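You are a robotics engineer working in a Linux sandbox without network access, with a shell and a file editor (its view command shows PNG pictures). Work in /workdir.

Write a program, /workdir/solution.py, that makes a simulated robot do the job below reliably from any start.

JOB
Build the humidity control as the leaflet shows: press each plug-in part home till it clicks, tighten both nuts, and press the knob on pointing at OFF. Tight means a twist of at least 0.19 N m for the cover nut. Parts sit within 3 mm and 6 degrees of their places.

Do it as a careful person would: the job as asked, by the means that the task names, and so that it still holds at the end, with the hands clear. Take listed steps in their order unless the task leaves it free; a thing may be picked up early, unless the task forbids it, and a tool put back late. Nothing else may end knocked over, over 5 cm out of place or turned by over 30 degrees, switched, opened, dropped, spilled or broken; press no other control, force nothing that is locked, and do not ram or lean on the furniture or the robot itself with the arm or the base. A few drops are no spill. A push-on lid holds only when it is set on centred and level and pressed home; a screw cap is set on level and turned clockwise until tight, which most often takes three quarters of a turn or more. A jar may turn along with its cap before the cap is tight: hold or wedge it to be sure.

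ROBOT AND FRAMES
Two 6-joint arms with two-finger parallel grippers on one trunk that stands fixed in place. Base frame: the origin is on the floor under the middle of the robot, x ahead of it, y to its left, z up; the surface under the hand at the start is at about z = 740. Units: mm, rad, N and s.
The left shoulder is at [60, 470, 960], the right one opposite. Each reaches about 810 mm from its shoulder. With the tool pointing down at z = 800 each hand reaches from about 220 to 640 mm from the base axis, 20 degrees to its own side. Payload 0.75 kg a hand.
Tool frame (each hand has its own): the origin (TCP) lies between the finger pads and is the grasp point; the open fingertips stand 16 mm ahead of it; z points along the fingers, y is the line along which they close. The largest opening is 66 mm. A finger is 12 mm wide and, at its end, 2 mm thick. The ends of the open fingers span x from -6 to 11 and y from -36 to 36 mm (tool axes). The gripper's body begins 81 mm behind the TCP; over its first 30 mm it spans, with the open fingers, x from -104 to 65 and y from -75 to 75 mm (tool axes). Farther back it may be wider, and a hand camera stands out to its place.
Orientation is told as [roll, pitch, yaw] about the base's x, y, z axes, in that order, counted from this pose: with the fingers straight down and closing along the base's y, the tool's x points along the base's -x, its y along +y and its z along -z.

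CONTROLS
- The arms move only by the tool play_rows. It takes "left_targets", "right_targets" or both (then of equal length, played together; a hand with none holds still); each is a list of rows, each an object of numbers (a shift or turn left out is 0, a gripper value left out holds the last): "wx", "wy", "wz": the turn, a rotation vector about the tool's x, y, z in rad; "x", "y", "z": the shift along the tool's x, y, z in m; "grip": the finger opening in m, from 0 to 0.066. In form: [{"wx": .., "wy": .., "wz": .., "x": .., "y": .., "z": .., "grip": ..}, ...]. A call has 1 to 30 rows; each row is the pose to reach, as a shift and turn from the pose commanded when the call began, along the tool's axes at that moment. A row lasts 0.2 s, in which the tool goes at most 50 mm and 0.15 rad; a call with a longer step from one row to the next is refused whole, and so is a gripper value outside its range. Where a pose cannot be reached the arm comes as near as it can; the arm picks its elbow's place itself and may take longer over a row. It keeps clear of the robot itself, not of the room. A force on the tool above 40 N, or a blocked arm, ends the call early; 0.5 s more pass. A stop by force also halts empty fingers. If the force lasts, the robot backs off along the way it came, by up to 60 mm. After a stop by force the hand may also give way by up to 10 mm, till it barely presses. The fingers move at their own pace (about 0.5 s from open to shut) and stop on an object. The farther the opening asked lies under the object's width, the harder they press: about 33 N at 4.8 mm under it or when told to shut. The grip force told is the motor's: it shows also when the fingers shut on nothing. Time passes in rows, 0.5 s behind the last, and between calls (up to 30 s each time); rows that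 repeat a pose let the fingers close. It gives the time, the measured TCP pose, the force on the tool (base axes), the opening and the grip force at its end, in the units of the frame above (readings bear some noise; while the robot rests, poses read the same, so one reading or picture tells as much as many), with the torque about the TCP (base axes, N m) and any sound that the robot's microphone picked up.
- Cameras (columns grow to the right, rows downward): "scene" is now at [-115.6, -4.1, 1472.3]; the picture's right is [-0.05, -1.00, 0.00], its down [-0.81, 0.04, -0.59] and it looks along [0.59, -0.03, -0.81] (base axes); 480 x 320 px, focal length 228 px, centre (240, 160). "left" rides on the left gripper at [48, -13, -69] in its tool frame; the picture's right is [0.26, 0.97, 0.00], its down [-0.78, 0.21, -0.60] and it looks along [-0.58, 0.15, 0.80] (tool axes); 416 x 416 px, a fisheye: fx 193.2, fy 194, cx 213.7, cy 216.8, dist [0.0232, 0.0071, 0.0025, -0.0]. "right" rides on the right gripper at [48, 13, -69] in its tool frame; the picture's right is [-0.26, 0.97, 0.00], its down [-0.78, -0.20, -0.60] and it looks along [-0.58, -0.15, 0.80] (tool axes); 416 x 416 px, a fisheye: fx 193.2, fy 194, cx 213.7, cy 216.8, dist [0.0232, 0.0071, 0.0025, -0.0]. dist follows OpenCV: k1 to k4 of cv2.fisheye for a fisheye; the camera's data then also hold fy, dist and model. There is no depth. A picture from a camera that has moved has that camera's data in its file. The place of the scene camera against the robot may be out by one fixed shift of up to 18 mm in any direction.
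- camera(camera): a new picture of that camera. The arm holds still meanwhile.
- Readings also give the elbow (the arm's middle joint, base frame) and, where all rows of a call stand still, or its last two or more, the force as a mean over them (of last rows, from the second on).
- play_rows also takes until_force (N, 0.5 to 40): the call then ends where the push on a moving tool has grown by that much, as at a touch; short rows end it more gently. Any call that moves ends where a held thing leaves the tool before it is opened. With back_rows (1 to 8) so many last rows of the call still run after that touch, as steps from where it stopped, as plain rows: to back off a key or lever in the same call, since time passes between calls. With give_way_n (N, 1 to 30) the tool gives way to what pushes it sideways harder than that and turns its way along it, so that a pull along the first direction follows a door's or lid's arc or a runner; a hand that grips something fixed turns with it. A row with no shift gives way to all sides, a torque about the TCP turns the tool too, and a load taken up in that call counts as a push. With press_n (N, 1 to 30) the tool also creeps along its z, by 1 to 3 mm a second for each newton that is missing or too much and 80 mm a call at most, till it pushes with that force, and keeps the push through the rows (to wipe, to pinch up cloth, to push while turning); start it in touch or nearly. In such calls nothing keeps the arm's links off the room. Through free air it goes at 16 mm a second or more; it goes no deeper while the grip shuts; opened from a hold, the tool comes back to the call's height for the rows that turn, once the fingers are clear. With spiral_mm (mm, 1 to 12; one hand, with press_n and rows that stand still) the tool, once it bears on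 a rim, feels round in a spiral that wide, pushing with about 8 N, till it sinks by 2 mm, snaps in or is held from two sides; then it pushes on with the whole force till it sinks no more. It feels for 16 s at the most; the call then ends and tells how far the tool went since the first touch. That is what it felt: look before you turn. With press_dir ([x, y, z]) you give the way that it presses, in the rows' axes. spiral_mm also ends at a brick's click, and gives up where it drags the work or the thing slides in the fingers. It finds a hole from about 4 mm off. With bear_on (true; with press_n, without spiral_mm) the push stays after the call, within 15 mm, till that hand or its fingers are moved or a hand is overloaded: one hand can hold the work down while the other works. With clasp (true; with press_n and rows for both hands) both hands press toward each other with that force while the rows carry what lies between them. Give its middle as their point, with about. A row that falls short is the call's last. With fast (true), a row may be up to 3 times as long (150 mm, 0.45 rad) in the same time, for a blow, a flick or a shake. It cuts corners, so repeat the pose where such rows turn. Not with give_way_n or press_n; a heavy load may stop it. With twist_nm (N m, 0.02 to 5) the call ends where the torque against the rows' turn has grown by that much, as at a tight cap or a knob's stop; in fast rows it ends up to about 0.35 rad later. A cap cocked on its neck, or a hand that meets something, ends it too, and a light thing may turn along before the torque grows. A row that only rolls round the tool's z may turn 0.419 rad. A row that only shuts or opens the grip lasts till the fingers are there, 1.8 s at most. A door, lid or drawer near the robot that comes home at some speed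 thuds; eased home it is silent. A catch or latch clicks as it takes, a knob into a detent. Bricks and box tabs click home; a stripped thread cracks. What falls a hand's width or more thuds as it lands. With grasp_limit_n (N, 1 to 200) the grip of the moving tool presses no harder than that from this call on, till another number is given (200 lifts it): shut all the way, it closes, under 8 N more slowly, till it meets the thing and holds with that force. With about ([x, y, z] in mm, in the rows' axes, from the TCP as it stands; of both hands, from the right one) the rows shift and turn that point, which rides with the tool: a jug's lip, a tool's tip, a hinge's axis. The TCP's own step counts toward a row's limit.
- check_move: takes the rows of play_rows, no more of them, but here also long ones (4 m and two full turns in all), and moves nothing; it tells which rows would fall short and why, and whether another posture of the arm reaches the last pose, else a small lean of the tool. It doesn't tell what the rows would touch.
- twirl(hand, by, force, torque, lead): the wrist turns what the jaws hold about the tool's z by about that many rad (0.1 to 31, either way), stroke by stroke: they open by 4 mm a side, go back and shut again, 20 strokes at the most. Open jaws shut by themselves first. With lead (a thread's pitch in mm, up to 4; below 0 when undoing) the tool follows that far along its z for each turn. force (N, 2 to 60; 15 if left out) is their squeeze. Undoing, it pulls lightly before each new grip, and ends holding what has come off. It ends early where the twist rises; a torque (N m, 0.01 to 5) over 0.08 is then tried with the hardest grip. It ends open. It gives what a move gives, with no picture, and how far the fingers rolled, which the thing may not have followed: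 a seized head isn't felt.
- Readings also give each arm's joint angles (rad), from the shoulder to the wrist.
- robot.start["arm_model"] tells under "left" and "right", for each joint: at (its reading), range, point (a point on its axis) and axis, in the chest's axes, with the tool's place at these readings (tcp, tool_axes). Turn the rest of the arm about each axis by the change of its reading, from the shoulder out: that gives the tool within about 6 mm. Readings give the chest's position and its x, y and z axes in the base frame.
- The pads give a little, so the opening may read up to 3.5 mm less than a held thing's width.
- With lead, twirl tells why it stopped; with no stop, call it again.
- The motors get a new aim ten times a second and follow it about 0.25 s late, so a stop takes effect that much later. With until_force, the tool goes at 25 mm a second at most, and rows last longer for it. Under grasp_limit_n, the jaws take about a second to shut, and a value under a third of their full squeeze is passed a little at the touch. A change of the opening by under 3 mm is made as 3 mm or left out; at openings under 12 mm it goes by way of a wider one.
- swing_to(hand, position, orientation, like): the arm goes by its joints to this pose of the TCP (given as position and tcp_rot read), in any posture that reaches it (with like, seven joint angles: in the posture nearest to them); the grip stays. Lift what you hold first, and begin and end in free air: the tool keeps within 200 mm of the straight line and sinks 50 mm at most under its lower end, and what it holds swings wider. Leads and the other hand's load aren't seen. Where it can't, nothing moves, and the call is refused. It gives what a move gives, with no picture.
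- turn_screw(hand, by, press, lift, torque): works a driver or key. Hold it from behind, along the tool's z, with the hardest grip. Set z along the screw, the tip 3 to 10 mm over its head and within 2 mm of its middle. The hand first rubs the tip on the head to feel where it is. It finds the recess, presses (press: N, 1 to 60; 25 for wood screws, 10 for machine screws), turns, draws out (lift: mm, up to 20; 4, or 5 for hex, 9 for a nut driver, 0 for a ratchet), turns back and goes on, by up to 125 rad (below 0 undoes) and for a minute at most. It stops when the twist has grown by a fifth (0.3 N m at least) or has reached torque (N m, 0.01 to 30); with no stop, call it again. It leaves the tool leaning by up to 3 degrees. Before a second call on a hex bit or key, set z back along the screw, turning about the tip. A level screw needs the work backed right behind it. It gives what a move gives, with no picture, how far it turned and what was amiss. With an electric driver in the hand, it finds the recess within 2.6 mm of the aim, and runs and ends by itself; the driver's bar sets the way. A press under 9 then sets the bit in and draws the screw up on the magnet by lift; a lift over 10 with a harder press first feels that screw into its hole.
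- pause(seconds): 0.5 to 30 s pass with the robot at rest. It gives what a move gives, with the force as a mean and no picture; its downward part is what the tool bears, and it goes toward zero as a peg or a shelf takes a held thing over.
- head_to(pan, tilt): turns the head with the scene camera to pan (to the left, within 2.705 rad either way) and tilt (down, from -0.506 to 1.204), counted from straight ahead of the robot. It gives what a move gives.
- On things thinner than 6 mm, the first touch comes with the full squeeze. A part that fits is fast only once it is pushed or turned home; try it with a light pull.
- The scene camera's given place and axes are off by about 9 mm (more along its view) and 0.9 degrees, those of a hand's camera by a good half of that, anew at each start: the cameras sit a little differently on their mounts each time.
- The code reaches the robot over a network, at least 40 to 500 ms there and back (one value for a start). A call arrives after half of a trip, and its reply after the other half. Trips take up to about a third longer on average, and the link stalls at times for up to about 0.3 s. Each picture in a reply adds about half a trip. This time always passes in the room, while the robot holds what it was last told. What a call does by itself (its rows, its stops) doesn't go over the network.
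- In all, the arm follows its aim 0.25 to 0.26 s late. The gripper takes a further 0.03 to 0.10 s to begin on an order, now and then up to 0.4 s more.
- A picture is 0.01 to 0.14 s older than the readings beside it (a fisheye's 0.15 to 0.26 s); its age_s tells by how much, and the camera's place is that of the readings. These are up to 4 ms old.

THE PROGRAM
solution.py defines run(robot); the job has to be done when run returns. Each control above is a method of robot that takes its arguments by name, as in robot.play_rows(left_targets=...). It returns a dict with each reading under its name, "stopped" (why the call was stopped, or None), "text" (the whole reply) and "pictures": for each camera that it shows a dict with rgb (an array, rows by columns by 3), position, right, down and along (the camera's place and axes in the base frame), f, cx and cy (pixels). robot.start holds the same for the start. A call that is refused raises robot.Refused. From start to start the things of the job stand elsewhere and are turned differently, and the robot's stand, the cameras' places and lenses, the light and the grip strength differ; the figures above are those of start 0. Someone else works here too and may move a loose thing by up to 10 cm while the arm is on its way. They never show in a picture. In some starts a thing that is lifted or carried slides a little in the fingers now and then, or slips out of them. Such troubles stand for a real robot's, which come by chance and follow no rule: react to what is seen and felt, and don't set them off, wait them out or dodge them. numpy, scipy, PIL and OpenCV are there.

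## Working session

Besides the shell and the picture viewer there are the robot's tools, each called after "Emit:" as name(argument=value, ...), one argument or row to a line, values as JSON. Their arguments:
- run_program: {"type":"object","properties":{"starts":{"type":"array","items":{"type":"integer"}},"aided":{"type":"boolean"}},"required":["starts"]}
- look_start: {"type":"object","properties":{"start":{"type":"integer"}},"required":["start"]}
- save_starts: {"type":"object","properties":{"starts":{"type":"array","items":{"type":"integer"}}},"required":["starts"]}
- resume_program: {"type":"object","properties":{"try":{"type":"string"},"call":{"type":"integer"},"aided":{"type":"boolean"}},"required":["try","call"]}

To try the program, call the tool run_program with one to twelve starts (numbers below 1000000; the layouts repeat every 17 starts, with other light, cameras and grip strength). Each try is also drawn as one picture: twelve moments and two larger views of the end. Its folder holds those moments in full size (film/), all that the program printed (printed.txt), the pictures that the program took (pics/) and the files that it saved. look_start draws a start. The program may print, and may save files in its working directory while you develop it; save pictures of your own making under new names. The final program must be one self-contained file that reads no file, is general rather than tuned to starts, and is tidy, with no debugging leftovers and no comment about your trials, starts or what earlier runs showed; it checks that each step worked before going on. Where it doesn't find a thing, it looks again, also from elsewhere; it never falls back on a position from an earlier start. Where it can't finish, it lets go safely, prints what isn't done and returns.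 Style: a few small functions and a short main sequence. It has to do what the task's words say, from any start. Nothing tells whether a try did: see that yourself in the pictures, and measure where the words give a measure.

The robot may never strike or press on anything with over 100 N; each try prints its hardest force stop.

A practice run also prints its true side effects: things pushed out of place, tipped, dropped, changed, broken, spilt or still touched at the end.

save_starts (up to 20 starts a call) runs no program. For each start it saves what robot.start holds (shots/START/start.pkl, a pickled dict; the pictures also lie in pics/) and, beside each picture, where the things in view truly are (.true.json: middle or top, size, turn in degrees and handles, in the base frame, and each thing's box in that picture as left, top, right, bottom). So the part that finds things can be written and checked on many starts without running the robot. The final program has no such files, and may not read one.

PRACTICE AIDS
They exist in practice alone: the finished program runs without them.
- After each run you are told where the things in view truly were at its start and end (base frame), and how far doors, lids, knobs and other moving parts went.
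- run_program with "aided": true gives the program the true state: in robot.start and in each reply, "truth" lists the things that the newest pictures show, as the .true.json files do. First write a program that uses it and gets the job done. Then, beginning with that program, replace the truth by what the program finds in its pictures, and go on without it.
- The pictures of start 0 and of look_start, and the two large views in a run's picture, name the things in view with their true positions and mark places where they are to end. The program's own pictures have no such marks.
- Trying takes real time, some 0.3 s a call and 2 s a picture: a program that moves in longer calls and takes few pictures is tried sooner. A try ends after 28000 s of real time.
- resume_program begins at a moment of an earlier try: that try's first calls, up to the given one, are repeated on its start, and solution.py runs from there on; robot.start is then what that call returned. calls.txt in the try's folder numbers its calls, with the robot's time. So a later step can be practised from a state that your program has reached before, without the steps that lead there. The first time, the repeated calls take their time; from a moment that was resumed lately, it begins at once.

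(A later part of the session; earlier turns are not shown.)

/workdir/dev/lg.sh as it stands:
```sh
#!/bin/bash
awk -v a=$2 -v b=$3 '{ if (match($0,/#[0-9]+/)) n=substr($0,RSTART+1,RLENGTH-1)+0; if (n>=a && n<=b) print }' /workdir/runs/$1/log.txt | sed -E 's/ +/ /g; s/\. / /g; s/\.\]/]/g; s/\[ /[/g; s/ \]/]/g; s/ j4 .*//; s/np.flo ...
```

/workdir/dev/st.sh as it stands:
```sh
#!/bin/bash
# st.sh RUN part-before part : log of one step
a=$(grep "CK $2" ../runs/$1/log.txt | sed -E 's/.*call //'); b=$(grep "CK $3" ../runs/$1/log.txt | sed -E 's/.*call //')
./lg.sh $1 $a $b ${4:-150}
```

```bash
cd /workdir/dev; export OMP_NUM_THREADS=1 OPENBLAS_NUM_THREADS=1; cat > t67.py <<'EOF'
import glob,re,sys,numpy as np
np.set_printoptions(precision=1,suppress=True,linewidth=170)
rows=[]
for f in sorted(glob.glob(f'/workdir/runs/{sys.argv[1]}/log.txt')):
    for l in open(f):
        m=re.match(r'#\d+ PLAN (.*) (left|right) (held|\[.*?\]) tilts \S+ (\S+) .* sl (\S+) (\S+)',l)
        if m: arm=m[2]; held=m[3]=='held' and m[6]=='True'; sl=float(m[5]); big=m[1] in('cover','circuit board')
        m=re.search(r'settled in (\d+) \[(.*)\]',l)
        if m and int(m[1]) and held:
            e=np.array(m[2].split(),float); rows.append((int(f.split('start')[1].split('/')[0]),arm=='right',sl,big,np.hypot(*e[:2]),e[2],int(m[1])))
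R=np.array(rows)
for st in np.unique(R[:,0]):
    print(int(st),[(len(S),np.percentile(S[:,4],[50,90]).round(1).tolist(),np.percentile(abs(S[:,5]),[50,90]).round(1).tolist()) for a in(0,1) for S in [R[(R[:,0]==st)&(R[:,1]==a)]]])
for lo,hi in((0,.1),(.1,.15),(.15,.2),(.2,.25),(.25,.3),(.3,.4),(.4,1)):
    S=R[(R[:,2]>=lo)&(R[:,2]<hi)]; print(lo,len(S),np.percentile(S[:,4],[50,90]),np.percentile(abs(S[:,5]),[50,90]),S[:,6].mean().round(1))
EOF
python t67.py '038*'
```

```text
12 [(42, [0.9, 1.4], [1.0, 2.9]), (40, [0.9, 2.5], [1.2, 4.5])]
14 [(67, [0.6, 1.6], [0.9, 2.3]), (74, [0.8, 1.8], [1.2, 2.9])]
102 [(67, [0.6, 1.6], [1.0, 3.1]), (56, [0.8, 1.9], [0.9, 4.6])]
103 [(13, [0.6, 0.9], [1.0, 3.5]), (66, [0.7, 1.7], [0.8, 2.2])]
104 [(14, [0.6, 1.0], [0.8, 2.0]), (87, [0.8, 1.5], [0.8, 2.8])]
105 [(30, [0.7, 1.3], [1.0, 3.0]), (50, [0.7, 1.5], [1.0, 2.8])]
107 [(20, [0.7, 1.4], [1.4, 3.1]), (63, [0.8, 2.0], [1.3, 4.8])]
108 [(36, [0.7, 1.5], [0.8, 3.0]), (73, [0.9, 2.0], [1.4, 4.6])]
109 [(58, [0.8, 1.3], [1.0, 2.3]), (37, [0.8, 2.3], [1.4, 2.9])]
111 [(75, [0.6, 1.5], [0.9, 2.5]), (60, [1.2, 2.6], [1.7, 6.0])]
113 [(27, [0.8, 1.3], [1.0, 2.4]), (95, [0.9, 2.5], [1.3, 5.5])]
115 [(57, [0.9, 5.8], [1.2, 7.0]), (24, [0.9, 1.9], [0.8, 2.6])]
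0 145 [0.9 3.4] [1.3 5.4] 2.5
0.1 150 [0.8 1.9] [1.2 3.2] 2.6
0.15 199 [0.8 1.7] [1. 3.] 2.4
0.2 219 [0.8 2.1] [1.  3.8] 2.6
0.25 159 [0.6 1.3] [0.9 2.7] 2.2
0.3 254 [0.8 2.1] [1.  4.2] 2.7
0.4 105 [0.8 1.4] [0.7 1.9] 2.4
```

```bash
cd /workdir/dev; ./st.sh 038_start115 first_relay second_relay 125 | grep -v "push 0" | head -48
```

```text
#312 PLAN second relay left [-174 321 4] tilts 15.0 45.0 pinch [0 -0 25] [1 -0 0] cam up -0.7 o 37 sl 0.06 True
 #316 confirm second relay ((0.95), (0.56)) True [-0.5 0.3 -0 0.2 0.2 -0]
 #324 settled in 5 [0.6 -0.2 -0.6 0.1 -0.1 0.1]
 #325 grip [0] 27.0 moved [0.9 -0.8 -0.2]
 #328 hold [0.92 0.93] True [0.9 -0.1 -0.5 -0.8 1 0.2] drift [-0.5 0.6 -0.1]
#328 PLAN second relay left held tilts 15.0 46.0 pinch [0 -1 26] [1 -0 -0] cam up -0.7 o 36 sl 0.04 True
 #332 hold [0.87 0.87] True [-0.2 -0.1 0.1 0.2 -0.2 -0.2] drift [0.4 -0.1 0.4]
 #334 settled in 2 [0.6 -0.1 0.5 0 -0.2 0.2]
 #334 settled in 0 [0.6 -0.1 0.5 0 -0.2 0.2]
 #337 settled in 3 [2.7 -1.6 6.8 -0.8 0.3 0.9]
 #338 hold [0.87 0.87] True [-0 -0.1 -0 0.3 -0.2 0.1] drift [-0.6 1.3 0.8]
 #342 settled in 4 [4.5 0.2 8.7 -0.6 1.8 3]
 #343 push 3 [7 -3 15] went [-0.4 -0.3 1.2 -0.4 -0.7 -0.7] at [84.7 -52.8 33.7]
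 #344 push 3 [6 -3 8] went [0.1 0.3 -0.2 -0 0.5 0.6] at [84.5 -52.5 33.5]
 #349 settled in 3 [4 1.9 -1.7 0.1 -0.2 0.5]
 #350 hold [0.84 0.84] True [-0.3 -0.2 0.3 0.6 -0.3 -0.2] drift [1.2 0.6 0]
 #354 settled in 4 [4.5 3.7 1.2 0 -0.7 -0]
 #355 push 3 [3 1 7] went [2.2 2.3 -3.2 -0.2 0.5 0.8] at [87.9 -46.1 21.7]
 #356 push 3 [-10 7 8] went [0.9 -0.3 0.1 -0 0.4 0.4] at [88.5 -46.4 21.9]
 #361 settled in 3 [3.8 2.6 4.1 -0.1 -0.5 0]
 #362 hold [0.86 0.87] True [0.1 0 -0.4 -0.2 0.1 -0.1] drift [1.3 0.5 -0.1]
 #366 settled in 4 [3.8 4.3 -0.2 0.3 -0.4 0.4]
 #367 push 3 [4 -1 7] went [1.6 0.4 -1.7 -0.6 0.3 0.4] at [87.8 -47.5 21.9]
 #368 push 3 [-7 4 6] went [0.1 0.1 -0.1 0 0.2 0.2] at [87.8 -47.4 21.8]
 #373 settled in 3 [-12.9 -18.6 5.2 -0.7 -0.1 -0.8]
 #374 hold [0.84 0.84] True [0.2 -0 -0.2 0.1 0.2 0] drift [0.4 -0.1 0]
 #378 settled in 4 [-9.6 -10.5 3.5 -1 0.9 -0.8]
 #379 push 3 [-2 -4 8] went [0.8 -0.9 -1.7 0.6 -0.7 0.9] at [71 -64.5 25.5]
 #380 push 3 [4 -2 4] went [-2.1 -0.4 -3.6 0.1 0.2 0] at [68.7 -64.9 21.9]
 #385 settled in 3 [-0.2 -5.5 5.5 -0.6 0.6 1.4]
 #386 hold [0.86 0.87] True [0.1 0 -0.1 -0.1 0.4 -0.1] drift [-0 -0.9 1]
 #390 settled in 4 [-2.2 -6.6 10.5 -0.8 -0.4 -0]
 #391 push 3 [4 -3 15] went [0.4 0.3 0.1 -0.4 1.4 1.1] at [79.2 -57.9 34.4]
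 #392 push 3 [7 -4 9] went [0.5 0.3 0.1 -0.1 0.4 0.8] at [79.4 -57.7 34.5]
 #397 settled in 3 [-1.8 -6.1 7.3 -0.7 -0.5 -0.2]
 #398 hold [0.85 0.85] True [-0.1 0 0.1 -0 -0.2 0] drift [0.1 -1 0.8]
 #402 settled in 4 [-1.2 -5.6 9.5 -0.7 -0.1 0.2]
 #403 push 3 [2 -2 14] went [0.6 0.5 0.4 -0.2 0.8 1.1] at [80.4 -59 33.6]
 #404 push 3 [12 -8 7] went [0.5 0.5 -0 -0.4 0.6 1] at [80.6 -58.7 33.6]
 #409 settled in 3 [-2.5 -5.2 7.4 -0.6 0.3 0.1]
 #410 hold [0.86 0.86] True [0.1 -0 -0 -0 0.1 -0.1] drift [0.4 -1.6 0.4]
 #414 settled in 4 [-1.8 -6.1 9.7 -0.8 0.1 0]
 #415 push 3 [2 -1 16] went [0.3 0.3 0.5 -0.1 0.6 0.9] at [78.1 -57.7 34]
 #416 push 3 [2 -1 7] went [0.1 0.5 -0.2 0.2 0.2 0.4] at [78.1 -57.1 33.9]
second relay: the second relay did not go in
 #422 hold [0.87 0.87] True [-0 -0 0.1 0.3 0.1 0.1] drift [0.6 -1.9 -0.2]
#422 PLAN second relay left held tilts 47.0 46.0 pinch [0 -1 25] [1 0 0] cam up -0.7 o 36 sl 0.55 [-115 20 0]
 #426 hold [0.88 0.88] True [-0.2 0 1.2 -0.1 -1.7 0.2] drift [0.4 -0.1 0.3]
```

```bash
cd /workdir; ls; wc -l src/*.py; cat src/a_geometry.py src/b_models.py
```

```text
bak
dev
pics
runs
shots
solution.py
src
start0
truth_all.txt
v
  198 src/a_geometry.py
  105 src/b_models.py
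  169 src/c_vision.py
  100 src/d_kinematics.py
  151 src/e_arm.py
   93 src/f_parts.py
  204 src/g_plan.py
  190 src/h_search.py
  252 src/i_bench.py
  260 src/j_moves.py
  128 src/k_job.py
 1850 total
import contextlib
import itertools

import cv2
import numpy as np
from scipy.spatial import ConvexHull
from scipy.spatial.transform import Rotation

X, Y, Z = np.eye(3)


# ---------------------------------------------------------------- poses (4 x 4 matrices, mm)

def unit(v):
    return v / np.maximum(np.linalg.norm(v, axis=-1, keepdims=True), 1e-12)


def turn(vector):
    return Rotation.from_rotvec(np.array(vector, float)).as_matrix()


def turn_vector(matrix):
    return Rotation.from_matrix(matrix).as_rotvec()


def pose(place=(0, 0, 0), axes=np.eye(3)):
    result = np.zeros(np.broadcast_shapes(np.shape(place)[:-1], np.shape(axes)[:-2]) + (4, 4))
    result[..., :3, :3], result[..., :3, 3], result[..., 3, 3] = axes, place, 1
    return result


def inverse(p):
    back = np.swapaxes(p[..., :3, :3], -1, -2)
    return pose(-(back @ p[..., :3, 3:])[..., 0], back)


def apply(p, points):
    points = np.asarray(points, float)
    return points @ np.swapaxes(p[..., :3, :3], -1, -2) + (p[..., None, :3, 3] if points.ndim > 1 else p[..., :3, 3])


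def shifted(p, shift):
    return pose(shift) @ p


def twisted(p, twist, pivot=None):
    """The pose turned by twist[3:] about the pivot (its own origin if none) and shifted by twist[:3]."""
    pivot = p[:3, 3] if pivot is None else pivot
    axes = turn(twist[3:])
    return pose(pivot - axes @ pivot + twist[:3], axes) @ p


def difference(goal, p):
    """The twist that takes p to the goal."""
    axes = goal[..., :3, :3] @ np.swapaxes(p[..., :3, :3], -1, -2)
    return np.concatenate([goal[..., :3, 3] - p[..., :3, 3], turn_vector(axes)], -1)


def distance(a, b):
    """How far two poses are apart, in mm and in degrees."""
    twist = difference(a, b)
    return np.linalg.norm(twist[..., :3], axis=-1), np.degrees(np.linalg.norm(twist[..., 3:], axis=-1))


def heading(vector):
    return np.arctan2(vector[1], vector[0])


def spread(mm, degrees):
    """Information matrix of a pose that is known this well; each figure is one value or one per axis."""
    return np.diag(np.r_[np.broadcast_to(mm, 3), np.radians(np.broadcast_to(degrees, 3))] ** -2.0)


# ---------------------------------------------------------------- shapes made of convex solids

def box(x, y, z, colour):
    return np.array(list(itertools.product(x, y, z)), float), colour


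def block(x, y, depth, width, z, colour):
    return box((x - depth / 2, x + depth / 2), (y - width / 2, y + width / 2), z, colour)


def disc(x, y, radius, z, colour, sides=16):
    angles = np.arange(sides) * 2 * np.pi / sides
    return np.array([(x + radius * np.cos(a), y + radius * np.sin(a), h) for h in z for a in angles]), colour


def frame(x, y, depth, width, wall, z, colour):
    """Four walls round a rectangular opening."""
    return ([block(x + s * (depth + wall) / 2, y, wall, width + 2 * wall, z, colour) for s in (-1, 1)]
            + [block(x, y + s * (width + wall) / 2, depth, wall, z, colour) for s in (-1, 1)])


def skin(solids, step):
    """Points about a step apart all over the solids' faces, and their corners."""
    points = []
    for corners, _ in solids:
        for a, b, c in corners[ConvexHull(corners).simplices]:
            count = int(2 * np.linalg.norm([b - a, c - b, a - c], axis=1).max() / step) + 1
            u, v = np.array(np.tril_indices(count + 1))[..., None] / count
            points.append(a + u * (b - a) + v * (c - b))
    points = np.vstack(points)
    _, first = np.unique(np.round(points / step), axis=0, return_index=True)
    return np.vstack([points[first]] + [corners for corners, _ in solids])


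class Shape:
    """Coloured convex solids, with points along their edges."""

    def __init__(self, solids, step=1.0):
        self.solids = solids
        self.colours = np.array([colour for _, colour in solids], float)
        self.corners = np.vstack([points for points, _ in solids])
        self.middles = np.array([(points.min(0) + points.max(0)) / 2 for points, _ in solids])
        self.radii = np.array([np.linalg.norm(p - m, axis=1).max() for (p, _), m in zip(solids, self.middles)])
        faces, edges, first = [], [], 0
        for points, _ in solids:
            planes, sides = self._hull(points)
            faces.append(planes)
            edges += [(first + a, first + b, n, m) for a, b, n, m in sides]
            first += len(points)
        self.is_box = np.array([len(planes) <= 6 for planes in faces])
        self.planes = np.tile(np.float32([0, 0, 0, -1]), (len(faces), max(map(len, faces)), 1))
        for i, planes in enumerate(faces):
            self.planes[i, :len(planes)] = planes
        self._sample(*map(np.array, zip(*edges)), step)

    @staticmethod
    def _hull(points):
        hull = ConvexHull(points)
        alike = np.abs(hull.equations[:, None] - hull.equations).max(2) < 1e-4
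        face = alike.argmax(1)
        sides = [(*np.delete(hull.simplices[i], k), hull.equations[i, :3], hull.equations[j, :3])
                 for i in range(len(face)) for k, j in enumerate(hull.neighbors[i]) if i < j and face[i] != face[j]]
        return hull.equations[np.unique(face)], sides

    def _sample(self, start, end, normal_a, normal_b, step):
        length = np.linalg.norm(self.corners[end] - self.corners[start], axis=1)
        count = np.round(length / step + 0.1).astype(int)
        edge = np.repeat(np.arange(len(count)), count)
        self.fraction = (np.arange(len(edge)) - np.repeat(np.cumsum(count) - count, count) + 0.5) / count[edge]
        self.start, self.end = start[edge], end[edge]
        along = self.corners[self.end] - self.corners[self.start]
        self.points = self.corners[self.start] + along * self.fraction[:, None]
        self.tangents = along / count[edge, None]
        self.normal_a, self.normal_b = normal_a[edge], normal_b[edge]
        self.rounded = np.sum(self.normal_a * self.normal_b, 1) > 0.85
        self.rank = np.arange(len(edge)) * 0.618034 % 1

    def cast(self, origin, rays):
        """Distance, colour and normal of what each ray meets first (distance inf if nothing)."""
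        to_middle = self.middles - origin
        along = np.float32(rays) @ np.float32(to_middle.T)
        outside = np.sum(to_middle ** 2, 1) - self.radii ** 2
        ray, solid = np.nonzero(along > np.where(outside > 0, np.sqrt(np.abs(outside)), -np.inf))
        depth, normals = np.full(len(ray), np.inf), np.zeros((len(ray), 3))
        height = np.float32(self.planes[..., :3] @ origin + self.planes[..., 3])
        for group, count in ((self.is_box[solid], 6), (~self.is_box[solid], self.planes.shape[1])):
            facing = self.planes[solid[group], :count, :3]
            slope = np.einsum("nkj,nj->nk", facing, np.float32(rays[ray[group]]))
            reach = -height[solid[group], :count] / np.where(slope == 0, 1e-9, slope)
            entries = np.where(slope < 0, reach, -np.inf)
            entry, leave = entries.max(1), np.where(slope >= 0, reach, np.inf).min(1)
            depth[group] = np.where((entry <= leave) & (entry > 0), entry, np.inf)
            normals[group] = facing[np.arange(len(entry)), entries.argmax(1)]
        nearest = np.full(len(rays), np.inf)
        np.minimum.at(nearest, ray, depth)
        won = np.isfinite(depth) & (depth == nearest[ray])
        colour, normal = np.zeros((len(rays), 3)), np.zeros((len(rays), 3))
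        colour[ray[won]], normal[ray[won]] = self.colours[solid[won]], normals[won]
        return nearest, colour, normal

    def facets(self, step):
        """For each colour of the surface: points about a step apart, and the area that each stands for, as a normal."""
        low, high, found = self.corners.min(0), self.corners.max(0), []
        counts = np.ceil((high - low) / step).astype(int)
        cells = low + (np.indices(counts).reshape(3, -1).T + 0.5) * (high - low) / counts
        for axis, side in itertools.product(range(3), (-1, 1)):
            origin = (low + high) / 2 + side * 3000 * np.eye(3)[axis]
            rays = unit(cells[cells[:, axis] == cells[0, axis]] - origin)
            depth, colour, normal = self.cast(origin, rays)
            area = np.prod(np.delete((high - low) / counts, axis)) * np.abs(normal[:, [axis]])
            found.append(np.c_[colour, origin + rays * np.minimum(depth, 1e4)[:, None], normal * area][np.isfinite(depth)])
        colours, points, areas = np.split(np.float32(np.vstack(found)), 3, 1)
        return [(tuple(c), points[np.all(colours == c, 1)], areas[np.all(colours == c, 1)])
                for c in np.unique(colours, axis=0).astype(int).tolist() if tuple(c) != SLOT]


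def cast(things, origin, rays):
    """Distance, colour, normal and index of the first of the (shape, pose) pairs that each ray meets."""
    depth, owner = np.full(len(rays), np.inf), np.full(len(rays), -1)
    colour, normal = np.zeros((len(rays), 3)), np.zeros((len(rays), 3))
    for i, (shape, at) in enumerate(things):
        d, c, n = shape.cast(apply(inverse(at), origin), rays @ at[:3, :3])
        nearer = d < depth
        depth[nearer], colour[nearer], normal[nearer], owner[nearer] = d[nearer], c[nearer], n[nearer] @ at[:3, :3].T, i
    return depth, colour, normal, owner


# ---------------------------------------------------------------- the kit and the gripper, as measured
# The working frame has its origin on top of the kit board's middle, x away from the robot and y to the left.
# Every part has its origin at the middle of its underside, and these same axes once it is fitted.

WOOD, POCKET, TABLE_GREY, BOARD_GREEN = (190, 160, 113), (164, 124, 85), (140, 149, 148), (44, 92, 58)
WHITE, BLACK, SLOT, NAVY, SLATE = (220, 214, 200), (54, 52, 48), (65, 65, 62), (63, 72, 77), (72, 81, 86)
STEEL, BRASS, YELLOW = (140, 136, 132), (175, 138, 58), (228, 190, 52)
RED, PURPLE, GREEN, ORANGE = (205, 62, 54), (135, 84, 162), (80, 170, 98), (236, 134, 61)
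BLUE, GREY = (62, 113, 184), (168, 171, 174)
BACKDROP = np.array([170.0, 160.0, 135.0])
LENS_CIRCLE = 222

TABLE_TOP, BOARD_SIZE, LEAFLET_FROM = -12, (320, 760), 215
CASE_PLACE, STAND_PLACE, PCB_LEVEL, COVER_LEVEL = (45, 0, 0), (70, 255, 8), 12, 7.5
STUDS, STUD_TOP, SOCKET_FLOOR, COVER_TOP, KNOB_LEVEL = (86, -86), 71, 3.6, 52, 64.5
SHAFT_DEPTH, THREAD, TIGHT, STROKE_OPENING = 10, 4, 0.21, 37
KNOB_HEIGHT, FOOT, FINGERTIP, PINCH = 19.8, 6, 15, np.array([3.7, 0, 13.5])

FUSE, SENSOR, RELAY, PLUG = (9, 22, 24), (14, 26, 32), (28, 22, 35), (13, 28, 26)
PLUG_INS = [("red fuse", FUSE, RED, (-2, 30)), ("purple fuse", FUSE, PURPLE, (-2, 60)),
            ("sensor", SENSOR, WHITE, (-4, -48)),
            ("first relay", RELAY, YELLOW, (36, -5)), ("second relay", RELAY, YELLOW, (36, -52)),
            ("green plug", PLUG, GREEN, (-43, 60)), ("orange plug", PLUG, ORANGE, (-43, 20)),
            ("blue plug", PLUG, BLUE, (-43, -20)), ("grey plug", PLUG, GREY, (-43, -60))]
POCKETS = [(325, RELAY), (265, RELAY), (195, FUSE), (145, FUSE), (80, SENSOR),
           (-80, PLUG), (-140, PLUG), (-200, PLUG), (-260, PLUG)]


def kit_shape():
    solids = [block(0, 0, *BOARD_SIZE, (TABLE_TOP, 0), WOOD), block(-148.8, 0, 12.5, 120, (0, 0.1), WHITE)]
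    for y, (depth, width, _) in POCKETS:
        solids += frame(-95, y, depth - 2.3, width - 2.3, 5.2, (0, 6), POCKET)
    for side in (-1, 1):
        solids.append(block(STAND_PLACE[0], STAND_PLACE[1] + side * 60, 130, 8, (0, STAND_PLACE[2]), POCKET))
        solids.append(block(CASE_PLACE[0], side * 106.3, 39.5, 11.8, (0, 5.5), NAVY))
        solids += [block(CASE_PLACE[0] + end * 71.4, side * 74.5, 11.8, 27.5, (0, 5.5), NAVY) for end in (-1, 1)]
    return Shape(solids)


def case_shape():
    solids = [block(0, 0, 129, 199, (0, 4), WHITE)] + frame(0, 0, 123.5, 193, 3.5, (0, 17.3), WHITE)
    for y in STUDS:
        solids += [disc(0, y, 4.2, (4, 54), BRASS), disc(0, y, 3.1, (54, STUD_TOP), BRASS)]
    return Shape(solids + [disc(x, y, 5, (4, PCB_LEVEL), WHITE) for x in (-48, 48) for y in (-80, 0, 80)])


def pcb_shape():
    solids = [block(0, 0, 120, 190, (0, 1.5), BOARD_GREEN), block(37, 52, 29, 35, (1.5, 29), NAVY),
              disc(0, 0, 11, (1.5, 19.5), STEEL), disc(0, 0, 3, (19.5, 70), STEEL)]
    for _, size, colour, (x, y) in PLUG_INS:
        solids += frame(x, y, size[0] - 3.5, size[1] - 3.5, 2.4, (1.5, 9.2), BLACK if size == RELAY else colour)
    solids += [disc(0, y, 4.8, (1.5, 1.55), SLOT) for y in STUDS]
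    return Shape(solids + [disc(x, y, 4, (1.5, 12.3), BLACK) for x, y in ((-24, 84), (32, -83.5), (45, -83.5))])


def plug_in_shape(size, colour):
    depth, width, height = size
    foot_colour = {FUSE: STEEL, RELAY: BLACK}.get(size, colour)
    foot = np.vstack([block(0, 0, depth - 4 - 2 * cut, width - 4 - 2 * cut, (1 - cut, FOOT), colour)[0] for cut in (0, 1)])
    solids = [block(0, 0, depth - 0.35, width - 0.35, (FOOT + 0.2, height - 0.15), colour), (foot, foot_colour)]
    if size == PLUG:
        solids += [block(0, y, depth - 0.3, 4.5, (10.3, 14.8), SLOT) for y in (-8, 0, 8)]
    if size == SENSOR:
        solids += [block(0, y, depth - 0.3, 1.6, (18, height - 0.1), SLOT) for y in (-8, -4, 0, 4, 8)]
    return Shape(solids, 0.5)


def cover_shape():
    top = (COVER_TOP, COVER_TOP + 0.05)
    return Shape([block(0, 0, 138, 208, (0, COVER_TOP), WHITE), disc(0, 0, 24.3, (COVER_TOP, 63.2), WHITE, 24),
                  disc(0, 0, 4.1, (63, 63.25), BLACK, 12), block(-55, 0, 22, 200, top, NAVY)]
                 + [disc(0, y, 3.6, top, BLACK, 12) for y in STUDS])


def nut_shape():
    return Shape([disc(0, 0, 12.35, (3, 12.7), BRASS, 24), disc(0, 0, 7.3, (0, 3), BRASS),
                  disc(0, 0, 3.2, (-0.05, 12.75), BLACK, 12)], 0.5)


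def knob_shape():
    return Shape([disc(0, 0, 15.6, (0, KNOB_HEIGHT), SLATE, 24),
                  box((-1.4, 1.4), (3, 15.2), (KNOB_HEIGHT, KNOB_HEIGHT + 0.6), WHITE)], 0.5)


def finger_solids(opening):
    """The wedges, and the knuckles behind them, in the tool's frame."""
    tip = [(x, y, FINGERTIP) for x in (-1.3, 8.7) for y in (0, 1.3)]
    wedge = np.array(tip + [(18.2, 5, -35), (18.4, 23.2, -35), (-26, 7, -55), (-26, 23, -55)])
    roll = disc(15.4, -48.5, 9.7, (5.3, 29.7), BLACK)[0][:, [0, 2, 1]]
    foot = box((-22, 16.2), (5.9, 29), (-85, -52), BLACK)[0]
    return [[((points + Y * opening / 2) * (1, side, 1), BLACK) for points in group for side in (-1, 1)]
            for group in ([wedge], [roll, foot])]


def palm_solids(camera):
    """The rail, the motor, the wrist and the two camera housings, in the tool's frame."""
    return [box((-32, 22), (-76, 76), (-108, -81), BLACK), disc(0, 0, 48, (-225, -108), BLACK),
            box((-106, -30), (-24, 24), (-145, -92), BLACK), box((20, 67), camera[1] + np.array([-18, 18]), (-104, -62), BLACK)]


TABLE = Shape([block(100, 0, 1000, 1600, (-40, TABLE_TOP), TABLE_GREY)], 500)
KIT = kit_shape()
WALLS = Shape([box((LEAFLET_FROM - 3, 500), (-250, 250), (-12, 400), WHITE), box((-500, -345), (-700, 700), (-12, 400), BLACK)], 500)
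```

```bash
cd /workdir; cat src/c_vision.py src/d_kinematics.py
```

```text
# ---------------------------------------------------------------- pictures, and fitting shapes to their edges

class View:
    """A picture with its lens, the camera's pose, and what hides parts of it (in the camera's frame)."""

    def __init__(self, picture):
        self.rgb = np.float32(picture["rgb"])
        self.smooth = cv2.GaussianBlur(self.rgb, (0, 0), 0.6)
        self.focal = np.array([picture["f"], picture.get("fy", picture["f"])])
        self.centre = np.array([picture["cx"], picture["cy"]])
        self.dist = picture["dist"] if picture.get("model") == "fisheye" else None
        axes = np.array([picture["right"], picture["down"], picture["along"]]).T
        self.camera = pose(picture["position"], Rotation.from_matrix(axes).as_matrix())
        self.riders = []

    def _bulge(self, angle):
        return 1 + angle ** 2 * np.polyval(self.dist[::-1], angle ** 2)

    def project(self, points):
        local = apply(inverse(self.camera), points)
        if self.dist is None:
            scale = 1 / np.maximum(local[..., 2], 1e-3)
        else:
            radius = np.maximum(np.hypot(local[..., 0], local[..., 1]), 1e-9)
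            angle = np.arctan2(radius, local[..., 2])
            scale = angle * self._bulge(angle) / radius
        return self.centre + self.focal * local[..., :2] * scale[..., None]

    def rays(self, pixels):
        flat = (pixels - self.centre) / self.focal
        if self.dist is None:
            return unit(np.c_[flat, np.ones(len(flat))]) @ self.camera[:3, :3].T
        angle = radius = np.maximum(np.linalg.norm(flat, axis=1), 1e-9)
        for _ in range(5):
            angle = radius / self._bulge(angle)
        return np.c_[flat * (np.sin(angle) / radius)[:, None], np.cos(angle)] @ self.camera[:3, :3].T

    def shows(self, pixels, border=4):
        inside = np.all((pixels > border) & (pixels < np.array(self.rgb.shape[1::-1]) - 1 - border), -1)
        if self.dist is not None:
            inside &= np.linalg.norm(pixels - self.centre, axis=-1) < LENS_CIRCLE - border
        return inside

    def colours(self, pixels):
        return cv2.remap(self.smooth, np.float32(pixels), None, cv2.INTER_LINEAR, borderMode=cv2.BORDER_REPLICATE)

    def cast(self, things, pixels):
        things = things + [(shape, self.camera @ at) for shape, at in self.riders]
        return cast(things, self.camera[:3, 3], self.rays(pixels))


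def lit(colour, normal):
    return colour * (0.5 + 0.5 * np.maximum(normal[:, 2:], -0.4))


def visible_edges(view, shape, at, others, spacing):
    """The edge points that should show: index, pixel, direction across, and the colour step to look for."""
    sight = shape.points - apply(inverse(at), view.camera[:3, 3])
    front_a, front_b = np.sum(sight * shape.normal_a, 1) < 0, np.sum(sight * shape.normal_b, 1) < 0
    index = np.flatnonzero(np.where(shape.rounded, front_a ^ front_b, front_a | front_b))
    pixels = view.project(apply(at, shape.points[index]))
    along = view.project(apply(at, shape.points[index] + shape.tangents[index])) - pixels
    keep = view.shows(pixels) & (shape.rank[index] * spacing < np.linalg.norm(along, axis=1))
    index, pixels, across = index[keep], pixels[keep], unit(along[keep]) @ [[0, 1], [-1, 0]]
    probes = np.vstack([pixels + across * offset for offset in (-0.7, 0.7, 0)])
    depth, colour, normal, owner = (np.split(a, 3) for a in view.cast([(shape, at)] + others, probes))
    seen = depth[2] > np.linalg.norm(sight[index], axis=1) - 0.8
    seen &= np.all(np.isfinite(depth[:2]) | (not others), 0)
    before, after = (np.where(owner[k][:, None] < 0, BACKDROP, lit(colour[k], normal[k])) for k in (0, 1))
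    same = np.all(colour[0] == colour[1], 1)
    seen &= ~same | (np.sum(normal[0] * normal[1], 1) < 0.8)
    either_way = same & (np.abs(normal[0][:, 2] - normal[1][:, 2]) < 0.4)
    mean = unit(before + after)
    step = after - before
    step = np.where(same[:, None], mean * np.where(np.sum(step * mean, 1, keepdims=True) < 0, -1, 1),
                    unit(step - 0.75 * mean * np.sum(step * mean, 1, keepdims=True)))
    return index[seen], pixels[seen], across[seen], step[seen], either_way[seen]


def edge_offsets(view, pixels, across, step, either_way, reach):
    """The three clearest colour steps across each edge point: how far off (px) and how clear (0 to 1)."""
    offsets = np.arange(-reach - 1, reach + 1.1, 0.5)
    line = pixels[:, None] + across[:, None] * offsets[:, None]
    beside = (across @ [[0, 1], [-1, 0]])[:, None]
    profile = np.einsum("nsc,nc->ns", sum(view.colours(line + k * beside) for k in (-1, 0, 1)) / 3, step)
    slope = profile[:, 2:] - profile[:, :-2]
    slope = np.where(either_way[:, None], np.abs(slope), slope)
    left, middle, right = slope[:, :-2], slope[:, 1:-1], slope[:, 2:]
    peaks = np.where((middle > left) & (middle >= right) & view.shows(line[:, 2:-2], 2), np.maximum(middle, 0), 0)
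    places = offsets[2:-2] + 0.25 * (right - left) / np.maximum(2 * middle - left - right, 1e-6)
    best = np.argsort(-peaks, 1)[:, :3 + int(reach) // 8]
    peaks = np.take_along_axis(peaks, best, 1)
    clear = peaks ** 2 / (peaks ** 2 + 3.0 ** 2 + 0.25 * peaks[:, :1] ** 2) * 1.25
    return np.where(peaks > 0, np.take_along_axis(places, best, 1), 0), clear


def edge_evidence(views, group, others, pivot, reach, spacing):
    """For the edge points of all views: their motion (px) per twist of the group, offsets and clearness."""
    found = []
    for view, (shape, at) in itertools.product(views, group):
        rest = others + [member for member in group if member[1] is not at]
        index, pixels, across, step, either_way = visible_edges(view, shape, at, rest, spacing)
        if len(index):
            points = apply(at, shape.points[index])
            slide = np.stack([np.sum((view.project(points + 0.01 * axis) - pixels) * across, 1) / 0.01
                              for axis in (X, Y, Z)], 1)
            found.append((np.c_[slide, np.cross(points - pivot, slide)],
                          *edge_offsets(view, pixels, across, step, either_way, reach)))
    return [np.vstack(column) for column in zip(*found)]


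def agreement(offsets, clear, moved, width):
    return clear * np.exp(-0.5 * ((offsets - moved[..., None]) / width) ** 2)


def best_guess(motion, offsets, clear, prior, drift, width):
    """The twist, of many drawn from the prior, under which most edge points fall on colour steps."""
    draws = np.random.default_rng(0).standard_normal((600, 6)) @ np.linalg.cholesky(np.linalg.inv(prior)).T
    draws[0] = drift
    some = slice(None, None, 1 + len(motion) // 400)
    votes = agreement(offsets[some], clear[some], (draws - drift) @ motion[some].T, width).max(2).sum(1)
    return draws[votes.argmax()] - drift


class Fit:
    """The small motion that best lays the edges of a group of (shape, pose) pairs on the views, and how well."""

    def __init__(self, views, group, others, prior, reach, pivot, spacing=2.5):
        self.motion, self.score, self.count, self.information = np.eye(4), 0.0, 0, np.zeros((6, 6))
        drift = np.zeros(6)
        for r in [r for r in (reach, reach / 2, reach / 4, reach / 8) if r > 3.5] + [3, 2]:
            moved = [(shape, self.motion @ at) for shape, at in group]
            evidence = edge_evidence(views, moved, others, pivot + drift[:3], round(r), spacing)
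            if not evidence:
                break
            twist = best_guess(*evidence, prior, drift, r / 5) if r == reach and r > 7 else np.zeros(6)
            twist = self._settle(*evidence, prior, drift, twist, np.geomspace(r / 2.5, max(r / 8, 0.6), 10))
            self.motion = twisted(self.motion, twist, pivot + drift[:3])
            drift = drift + twist
        self.pose = self.motion @ group[0][1]

    def _settle(self, motion, offsets, clear, prior, drift, twist, widths):
        for width in widths:
            moved = motion @ twist
            match = agreement(offsets, clear, moved, width)
            share = match / (match.sum(1, keepdims=True) + 0.3)
            trust = 1 / (max(width, 0.6) ** 2 * (1 + len(motion) / 150))
            self.information = trust * (motion.T * share.sum(1)) @ motion
            pull = trust * motion.T @ np.sum(share * (offsets - moved[:, None]), 1)
            twist = twist + np.linalg.solve(self.information + prior, pull - prior @ (drift + twist))
        self.score, self.count = agreement(offsets, clear, motion @ twist, 0.8).max(1).mean(), len(motion)
        return twist


def locate(view, group, others, prior, reach, tries=1):
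    """Set the view's camera to where the group's edges say it is."""
    expected, fits = view.camera, []
    draws = np.random.default_rng(1).multivariate_normal(np.zeros(6), np.linalg.inv(prior), tries)
    for draw in draws * (np.arange(tries) > 0)[:, None]:
        view.camera = twisted(expected, draw)
        fit = Fit([view], group, others, prior, reach, view.camera[:3, 3])
        fits.append((fit, inverse(fit.motion) @ view.camera))
        if fit.score > 0.6:
            break
    fit, camera = max(fits, key=lambda pair: pair[0].score)
    view.camera = camera if fit.score > 0.45 else expected
    return fit


# ---------------------------------------------------------------- an arm's joints, and how it differs from its readings

UPPER_ARM, FOREARM, HAND, ELBOW_SET = 305.8, 300.0, 199.7, 0.1963
LOWEST = np.array([-3.054, -1.815, 0.36, -3.054, 0.2, -3.054])
HIGHEST = np.array([3.054, 1.2217, 3.107, 3.054, 2.199, 3.054])
STIFFNESS = np.array([100, 250, 290, 80, 80, 10])


def about(axis, angles):
    angles = np.asarray(angles)
    return turn(np.outer(angles, axis)).reshape(*angles.shape, 3, 3)


def forward(sign, joints):
    """Tool poses in the robot's frame for rows of joint angles; sign is 1 for the right arm, -1 for the left."""
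    waist, shoulder, elbow, forearm, wrist, roll = np.moveaxis(joints, -1, 0)
    swung = about(Z, sign * waist)
    upper, lower = swung @ about(Y, shoulder + ELBOW_SET), swung @ about(Y, shoulder + elbow)
    axes = lower @ about(Z, sign * forearm) @ about(Y, wrist) @ about(Z, sign * roll)
    reach = UPPER_ARM * upper[..., 2] + FOREARM * lower[..., 2] + HAND * axes[..., 2]
    return pose(reach + (60, -470 * sign, 960), axes)


def backward(sign, tools):
    """Joint angles for tool poses in the robot's frame; out of reach, the elbow's angle is out of its range."""
    axes = tools[..., :3, :3]
    x, y, z = np.moveaxis(tools[..., :3, 3] - HAND * axes[..., 2] - (60, -470 * sign, 960), -1, 0)
    span = np.sqrt(x * x + y * y + z * z)
    waist = np.arctan2(y, x)
    lift = np.arccos(np.clip((UPPER_ARM ** 2 + span ** 2 - FOREARM ** 2) / (2 * UPPER_ARM * span), -1, 1))
    bend = np.arccos(np.clip((span ** 2 - UPPER_ARM ** 2 - FOREARM ** 2) / (2 * UPPER_ARM * FOREARM), -1, 1))
    upper = np.arctan2(np.hypot(x, y), z) - lift
    cos, sin = np.cos(waist)[..., None], np.sin(waist)[..., None]
    out, side = cos * axes[..., 0, :] + sin * axes[..., 1, :], cos * axes[..., 1, :] - sin * axes[..., 0, :]
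    cos, sin = np.cos(upper + bend)[..., None], np.sin(upper + bend)[..., None]
    below, along = cos * out - sin * axes[..., 2, :], sin * out + cos * axes[..., 2, :]
    return np.stack([sign * waist, upper - ELBOW_SET, bend + ELBOW_SET, sign * np.arctan2(side[..., 2], below[..., 2]),
                     np.arccos(np.clip(along[..., 2], -1, 1)), sign * np.arctan2(along[..., 1], -along[..., 0])], -1)


def jacobian(sign, joints):
    return difference(forward(sign, joints + 1e-5 * np.eye(6)), forward(sign, joints)).T / 1e-5


def slack(joints):
    """How far the joint nearest to an end of its range is from that end."""
    return np.minimum(joints - LOWEST, HIGHEST - joints).min(-1)


class Calibration:
    """An arm's true place against the kit board, its joint offsets and its camera's seat, learnt from pictures."""

    def __init__(self, sign, base, mount):
        self.sign, self.given_base, self.given_mount = sign, base, mount
        self.prior = np.r_[25, 25, 8, 0.01, 0.01, 0.03, 0.01, 0.01, 0.015, 0.06, 0.04, 0.06,
                           5, 5, 5, 0.007, 0.007, 0.007] ** -2.0
        self.values, self.covariance = np.zeros(18), np.diag(1 / self.prior)
        self.sightings = []
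        self.base, self.offsets, self.mount = self._unpack(self.values)

    def _unpack(self, values):
        return twisted(self.given_base, values[:6], np.zeros(3)), values[6:12], twisted(self.given_mount, values[12:])

    def tool(self, joints):
        return self.base @ forward(self.sign, joints + self.offsets)

    def joints(self, tools):
        return backward(self.sign, inverse(self.base) @ tools) - self.offsets

    def _cameras(self, values, joints):
        """Camera poses: against the kit board for a row of joint angles, against the fingers for a row of NaN."""
        base, offsets, mount = self._unpack(values)
        tools = base @ forward(self.sign, np.nan_to_num(joints) + offsets)
        return np.where(np.isnan(joints[:, :1, None]), mount, tools @ mount)

    def _linear(self, joints):
        cameras = self._cameras(self.values, joints)
        nudged = [difference(self._cameras(self.values + 1e-5 * step, joints), cameras) for step in np.eye(18)]
        return cameras, np.stack(nudged, -1) / 1e-5

    def expect(self, joints):
        """The camera's pose at these joint angles, and the information matrix of that."""
        cameras, slopes = self._linear(joints[None])
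        return cameras[0], np.linalg.inv(slopes[0] @ self.covariance @ slopes[0].T + np.linalg.inv(spread(0.5, 0.12)))

    def learn(self, joints, camera, information):
        trust = np.linalg.inv(np.linalg.inv(information + spread(100, 30)) + np.linalg.inv(spread(0.4, 0.1)))
        self.sightings.append((joints, camera, trust))
        joints, seen, trust = map(np.array, zip(*self.sightings))
        for first in (True, False, False):
            cameras, slopes = self._linear(joints)
            misses = difference(seen, cameras)
            weights = 1 / (1 + np.einsum("ni,nij,nj->n", misses, trust, misses) / 20)
            weights[-1] = 1 if first else weights[-1]
            pulls = weights[:, None, None] * slopes.transpose(0, 2, 1) @ trust
            self.covariance = np.linalg.inv((pulls @ slopes).sum(0) + np.diag(self.prior))
            self.values = self.values + self.covariance @ (np.einsum("nki,ni->k", pulls, misses) - self.prior * self.values)
        self.base, self.offsets, self.mount = self._unpack(self.values)
```

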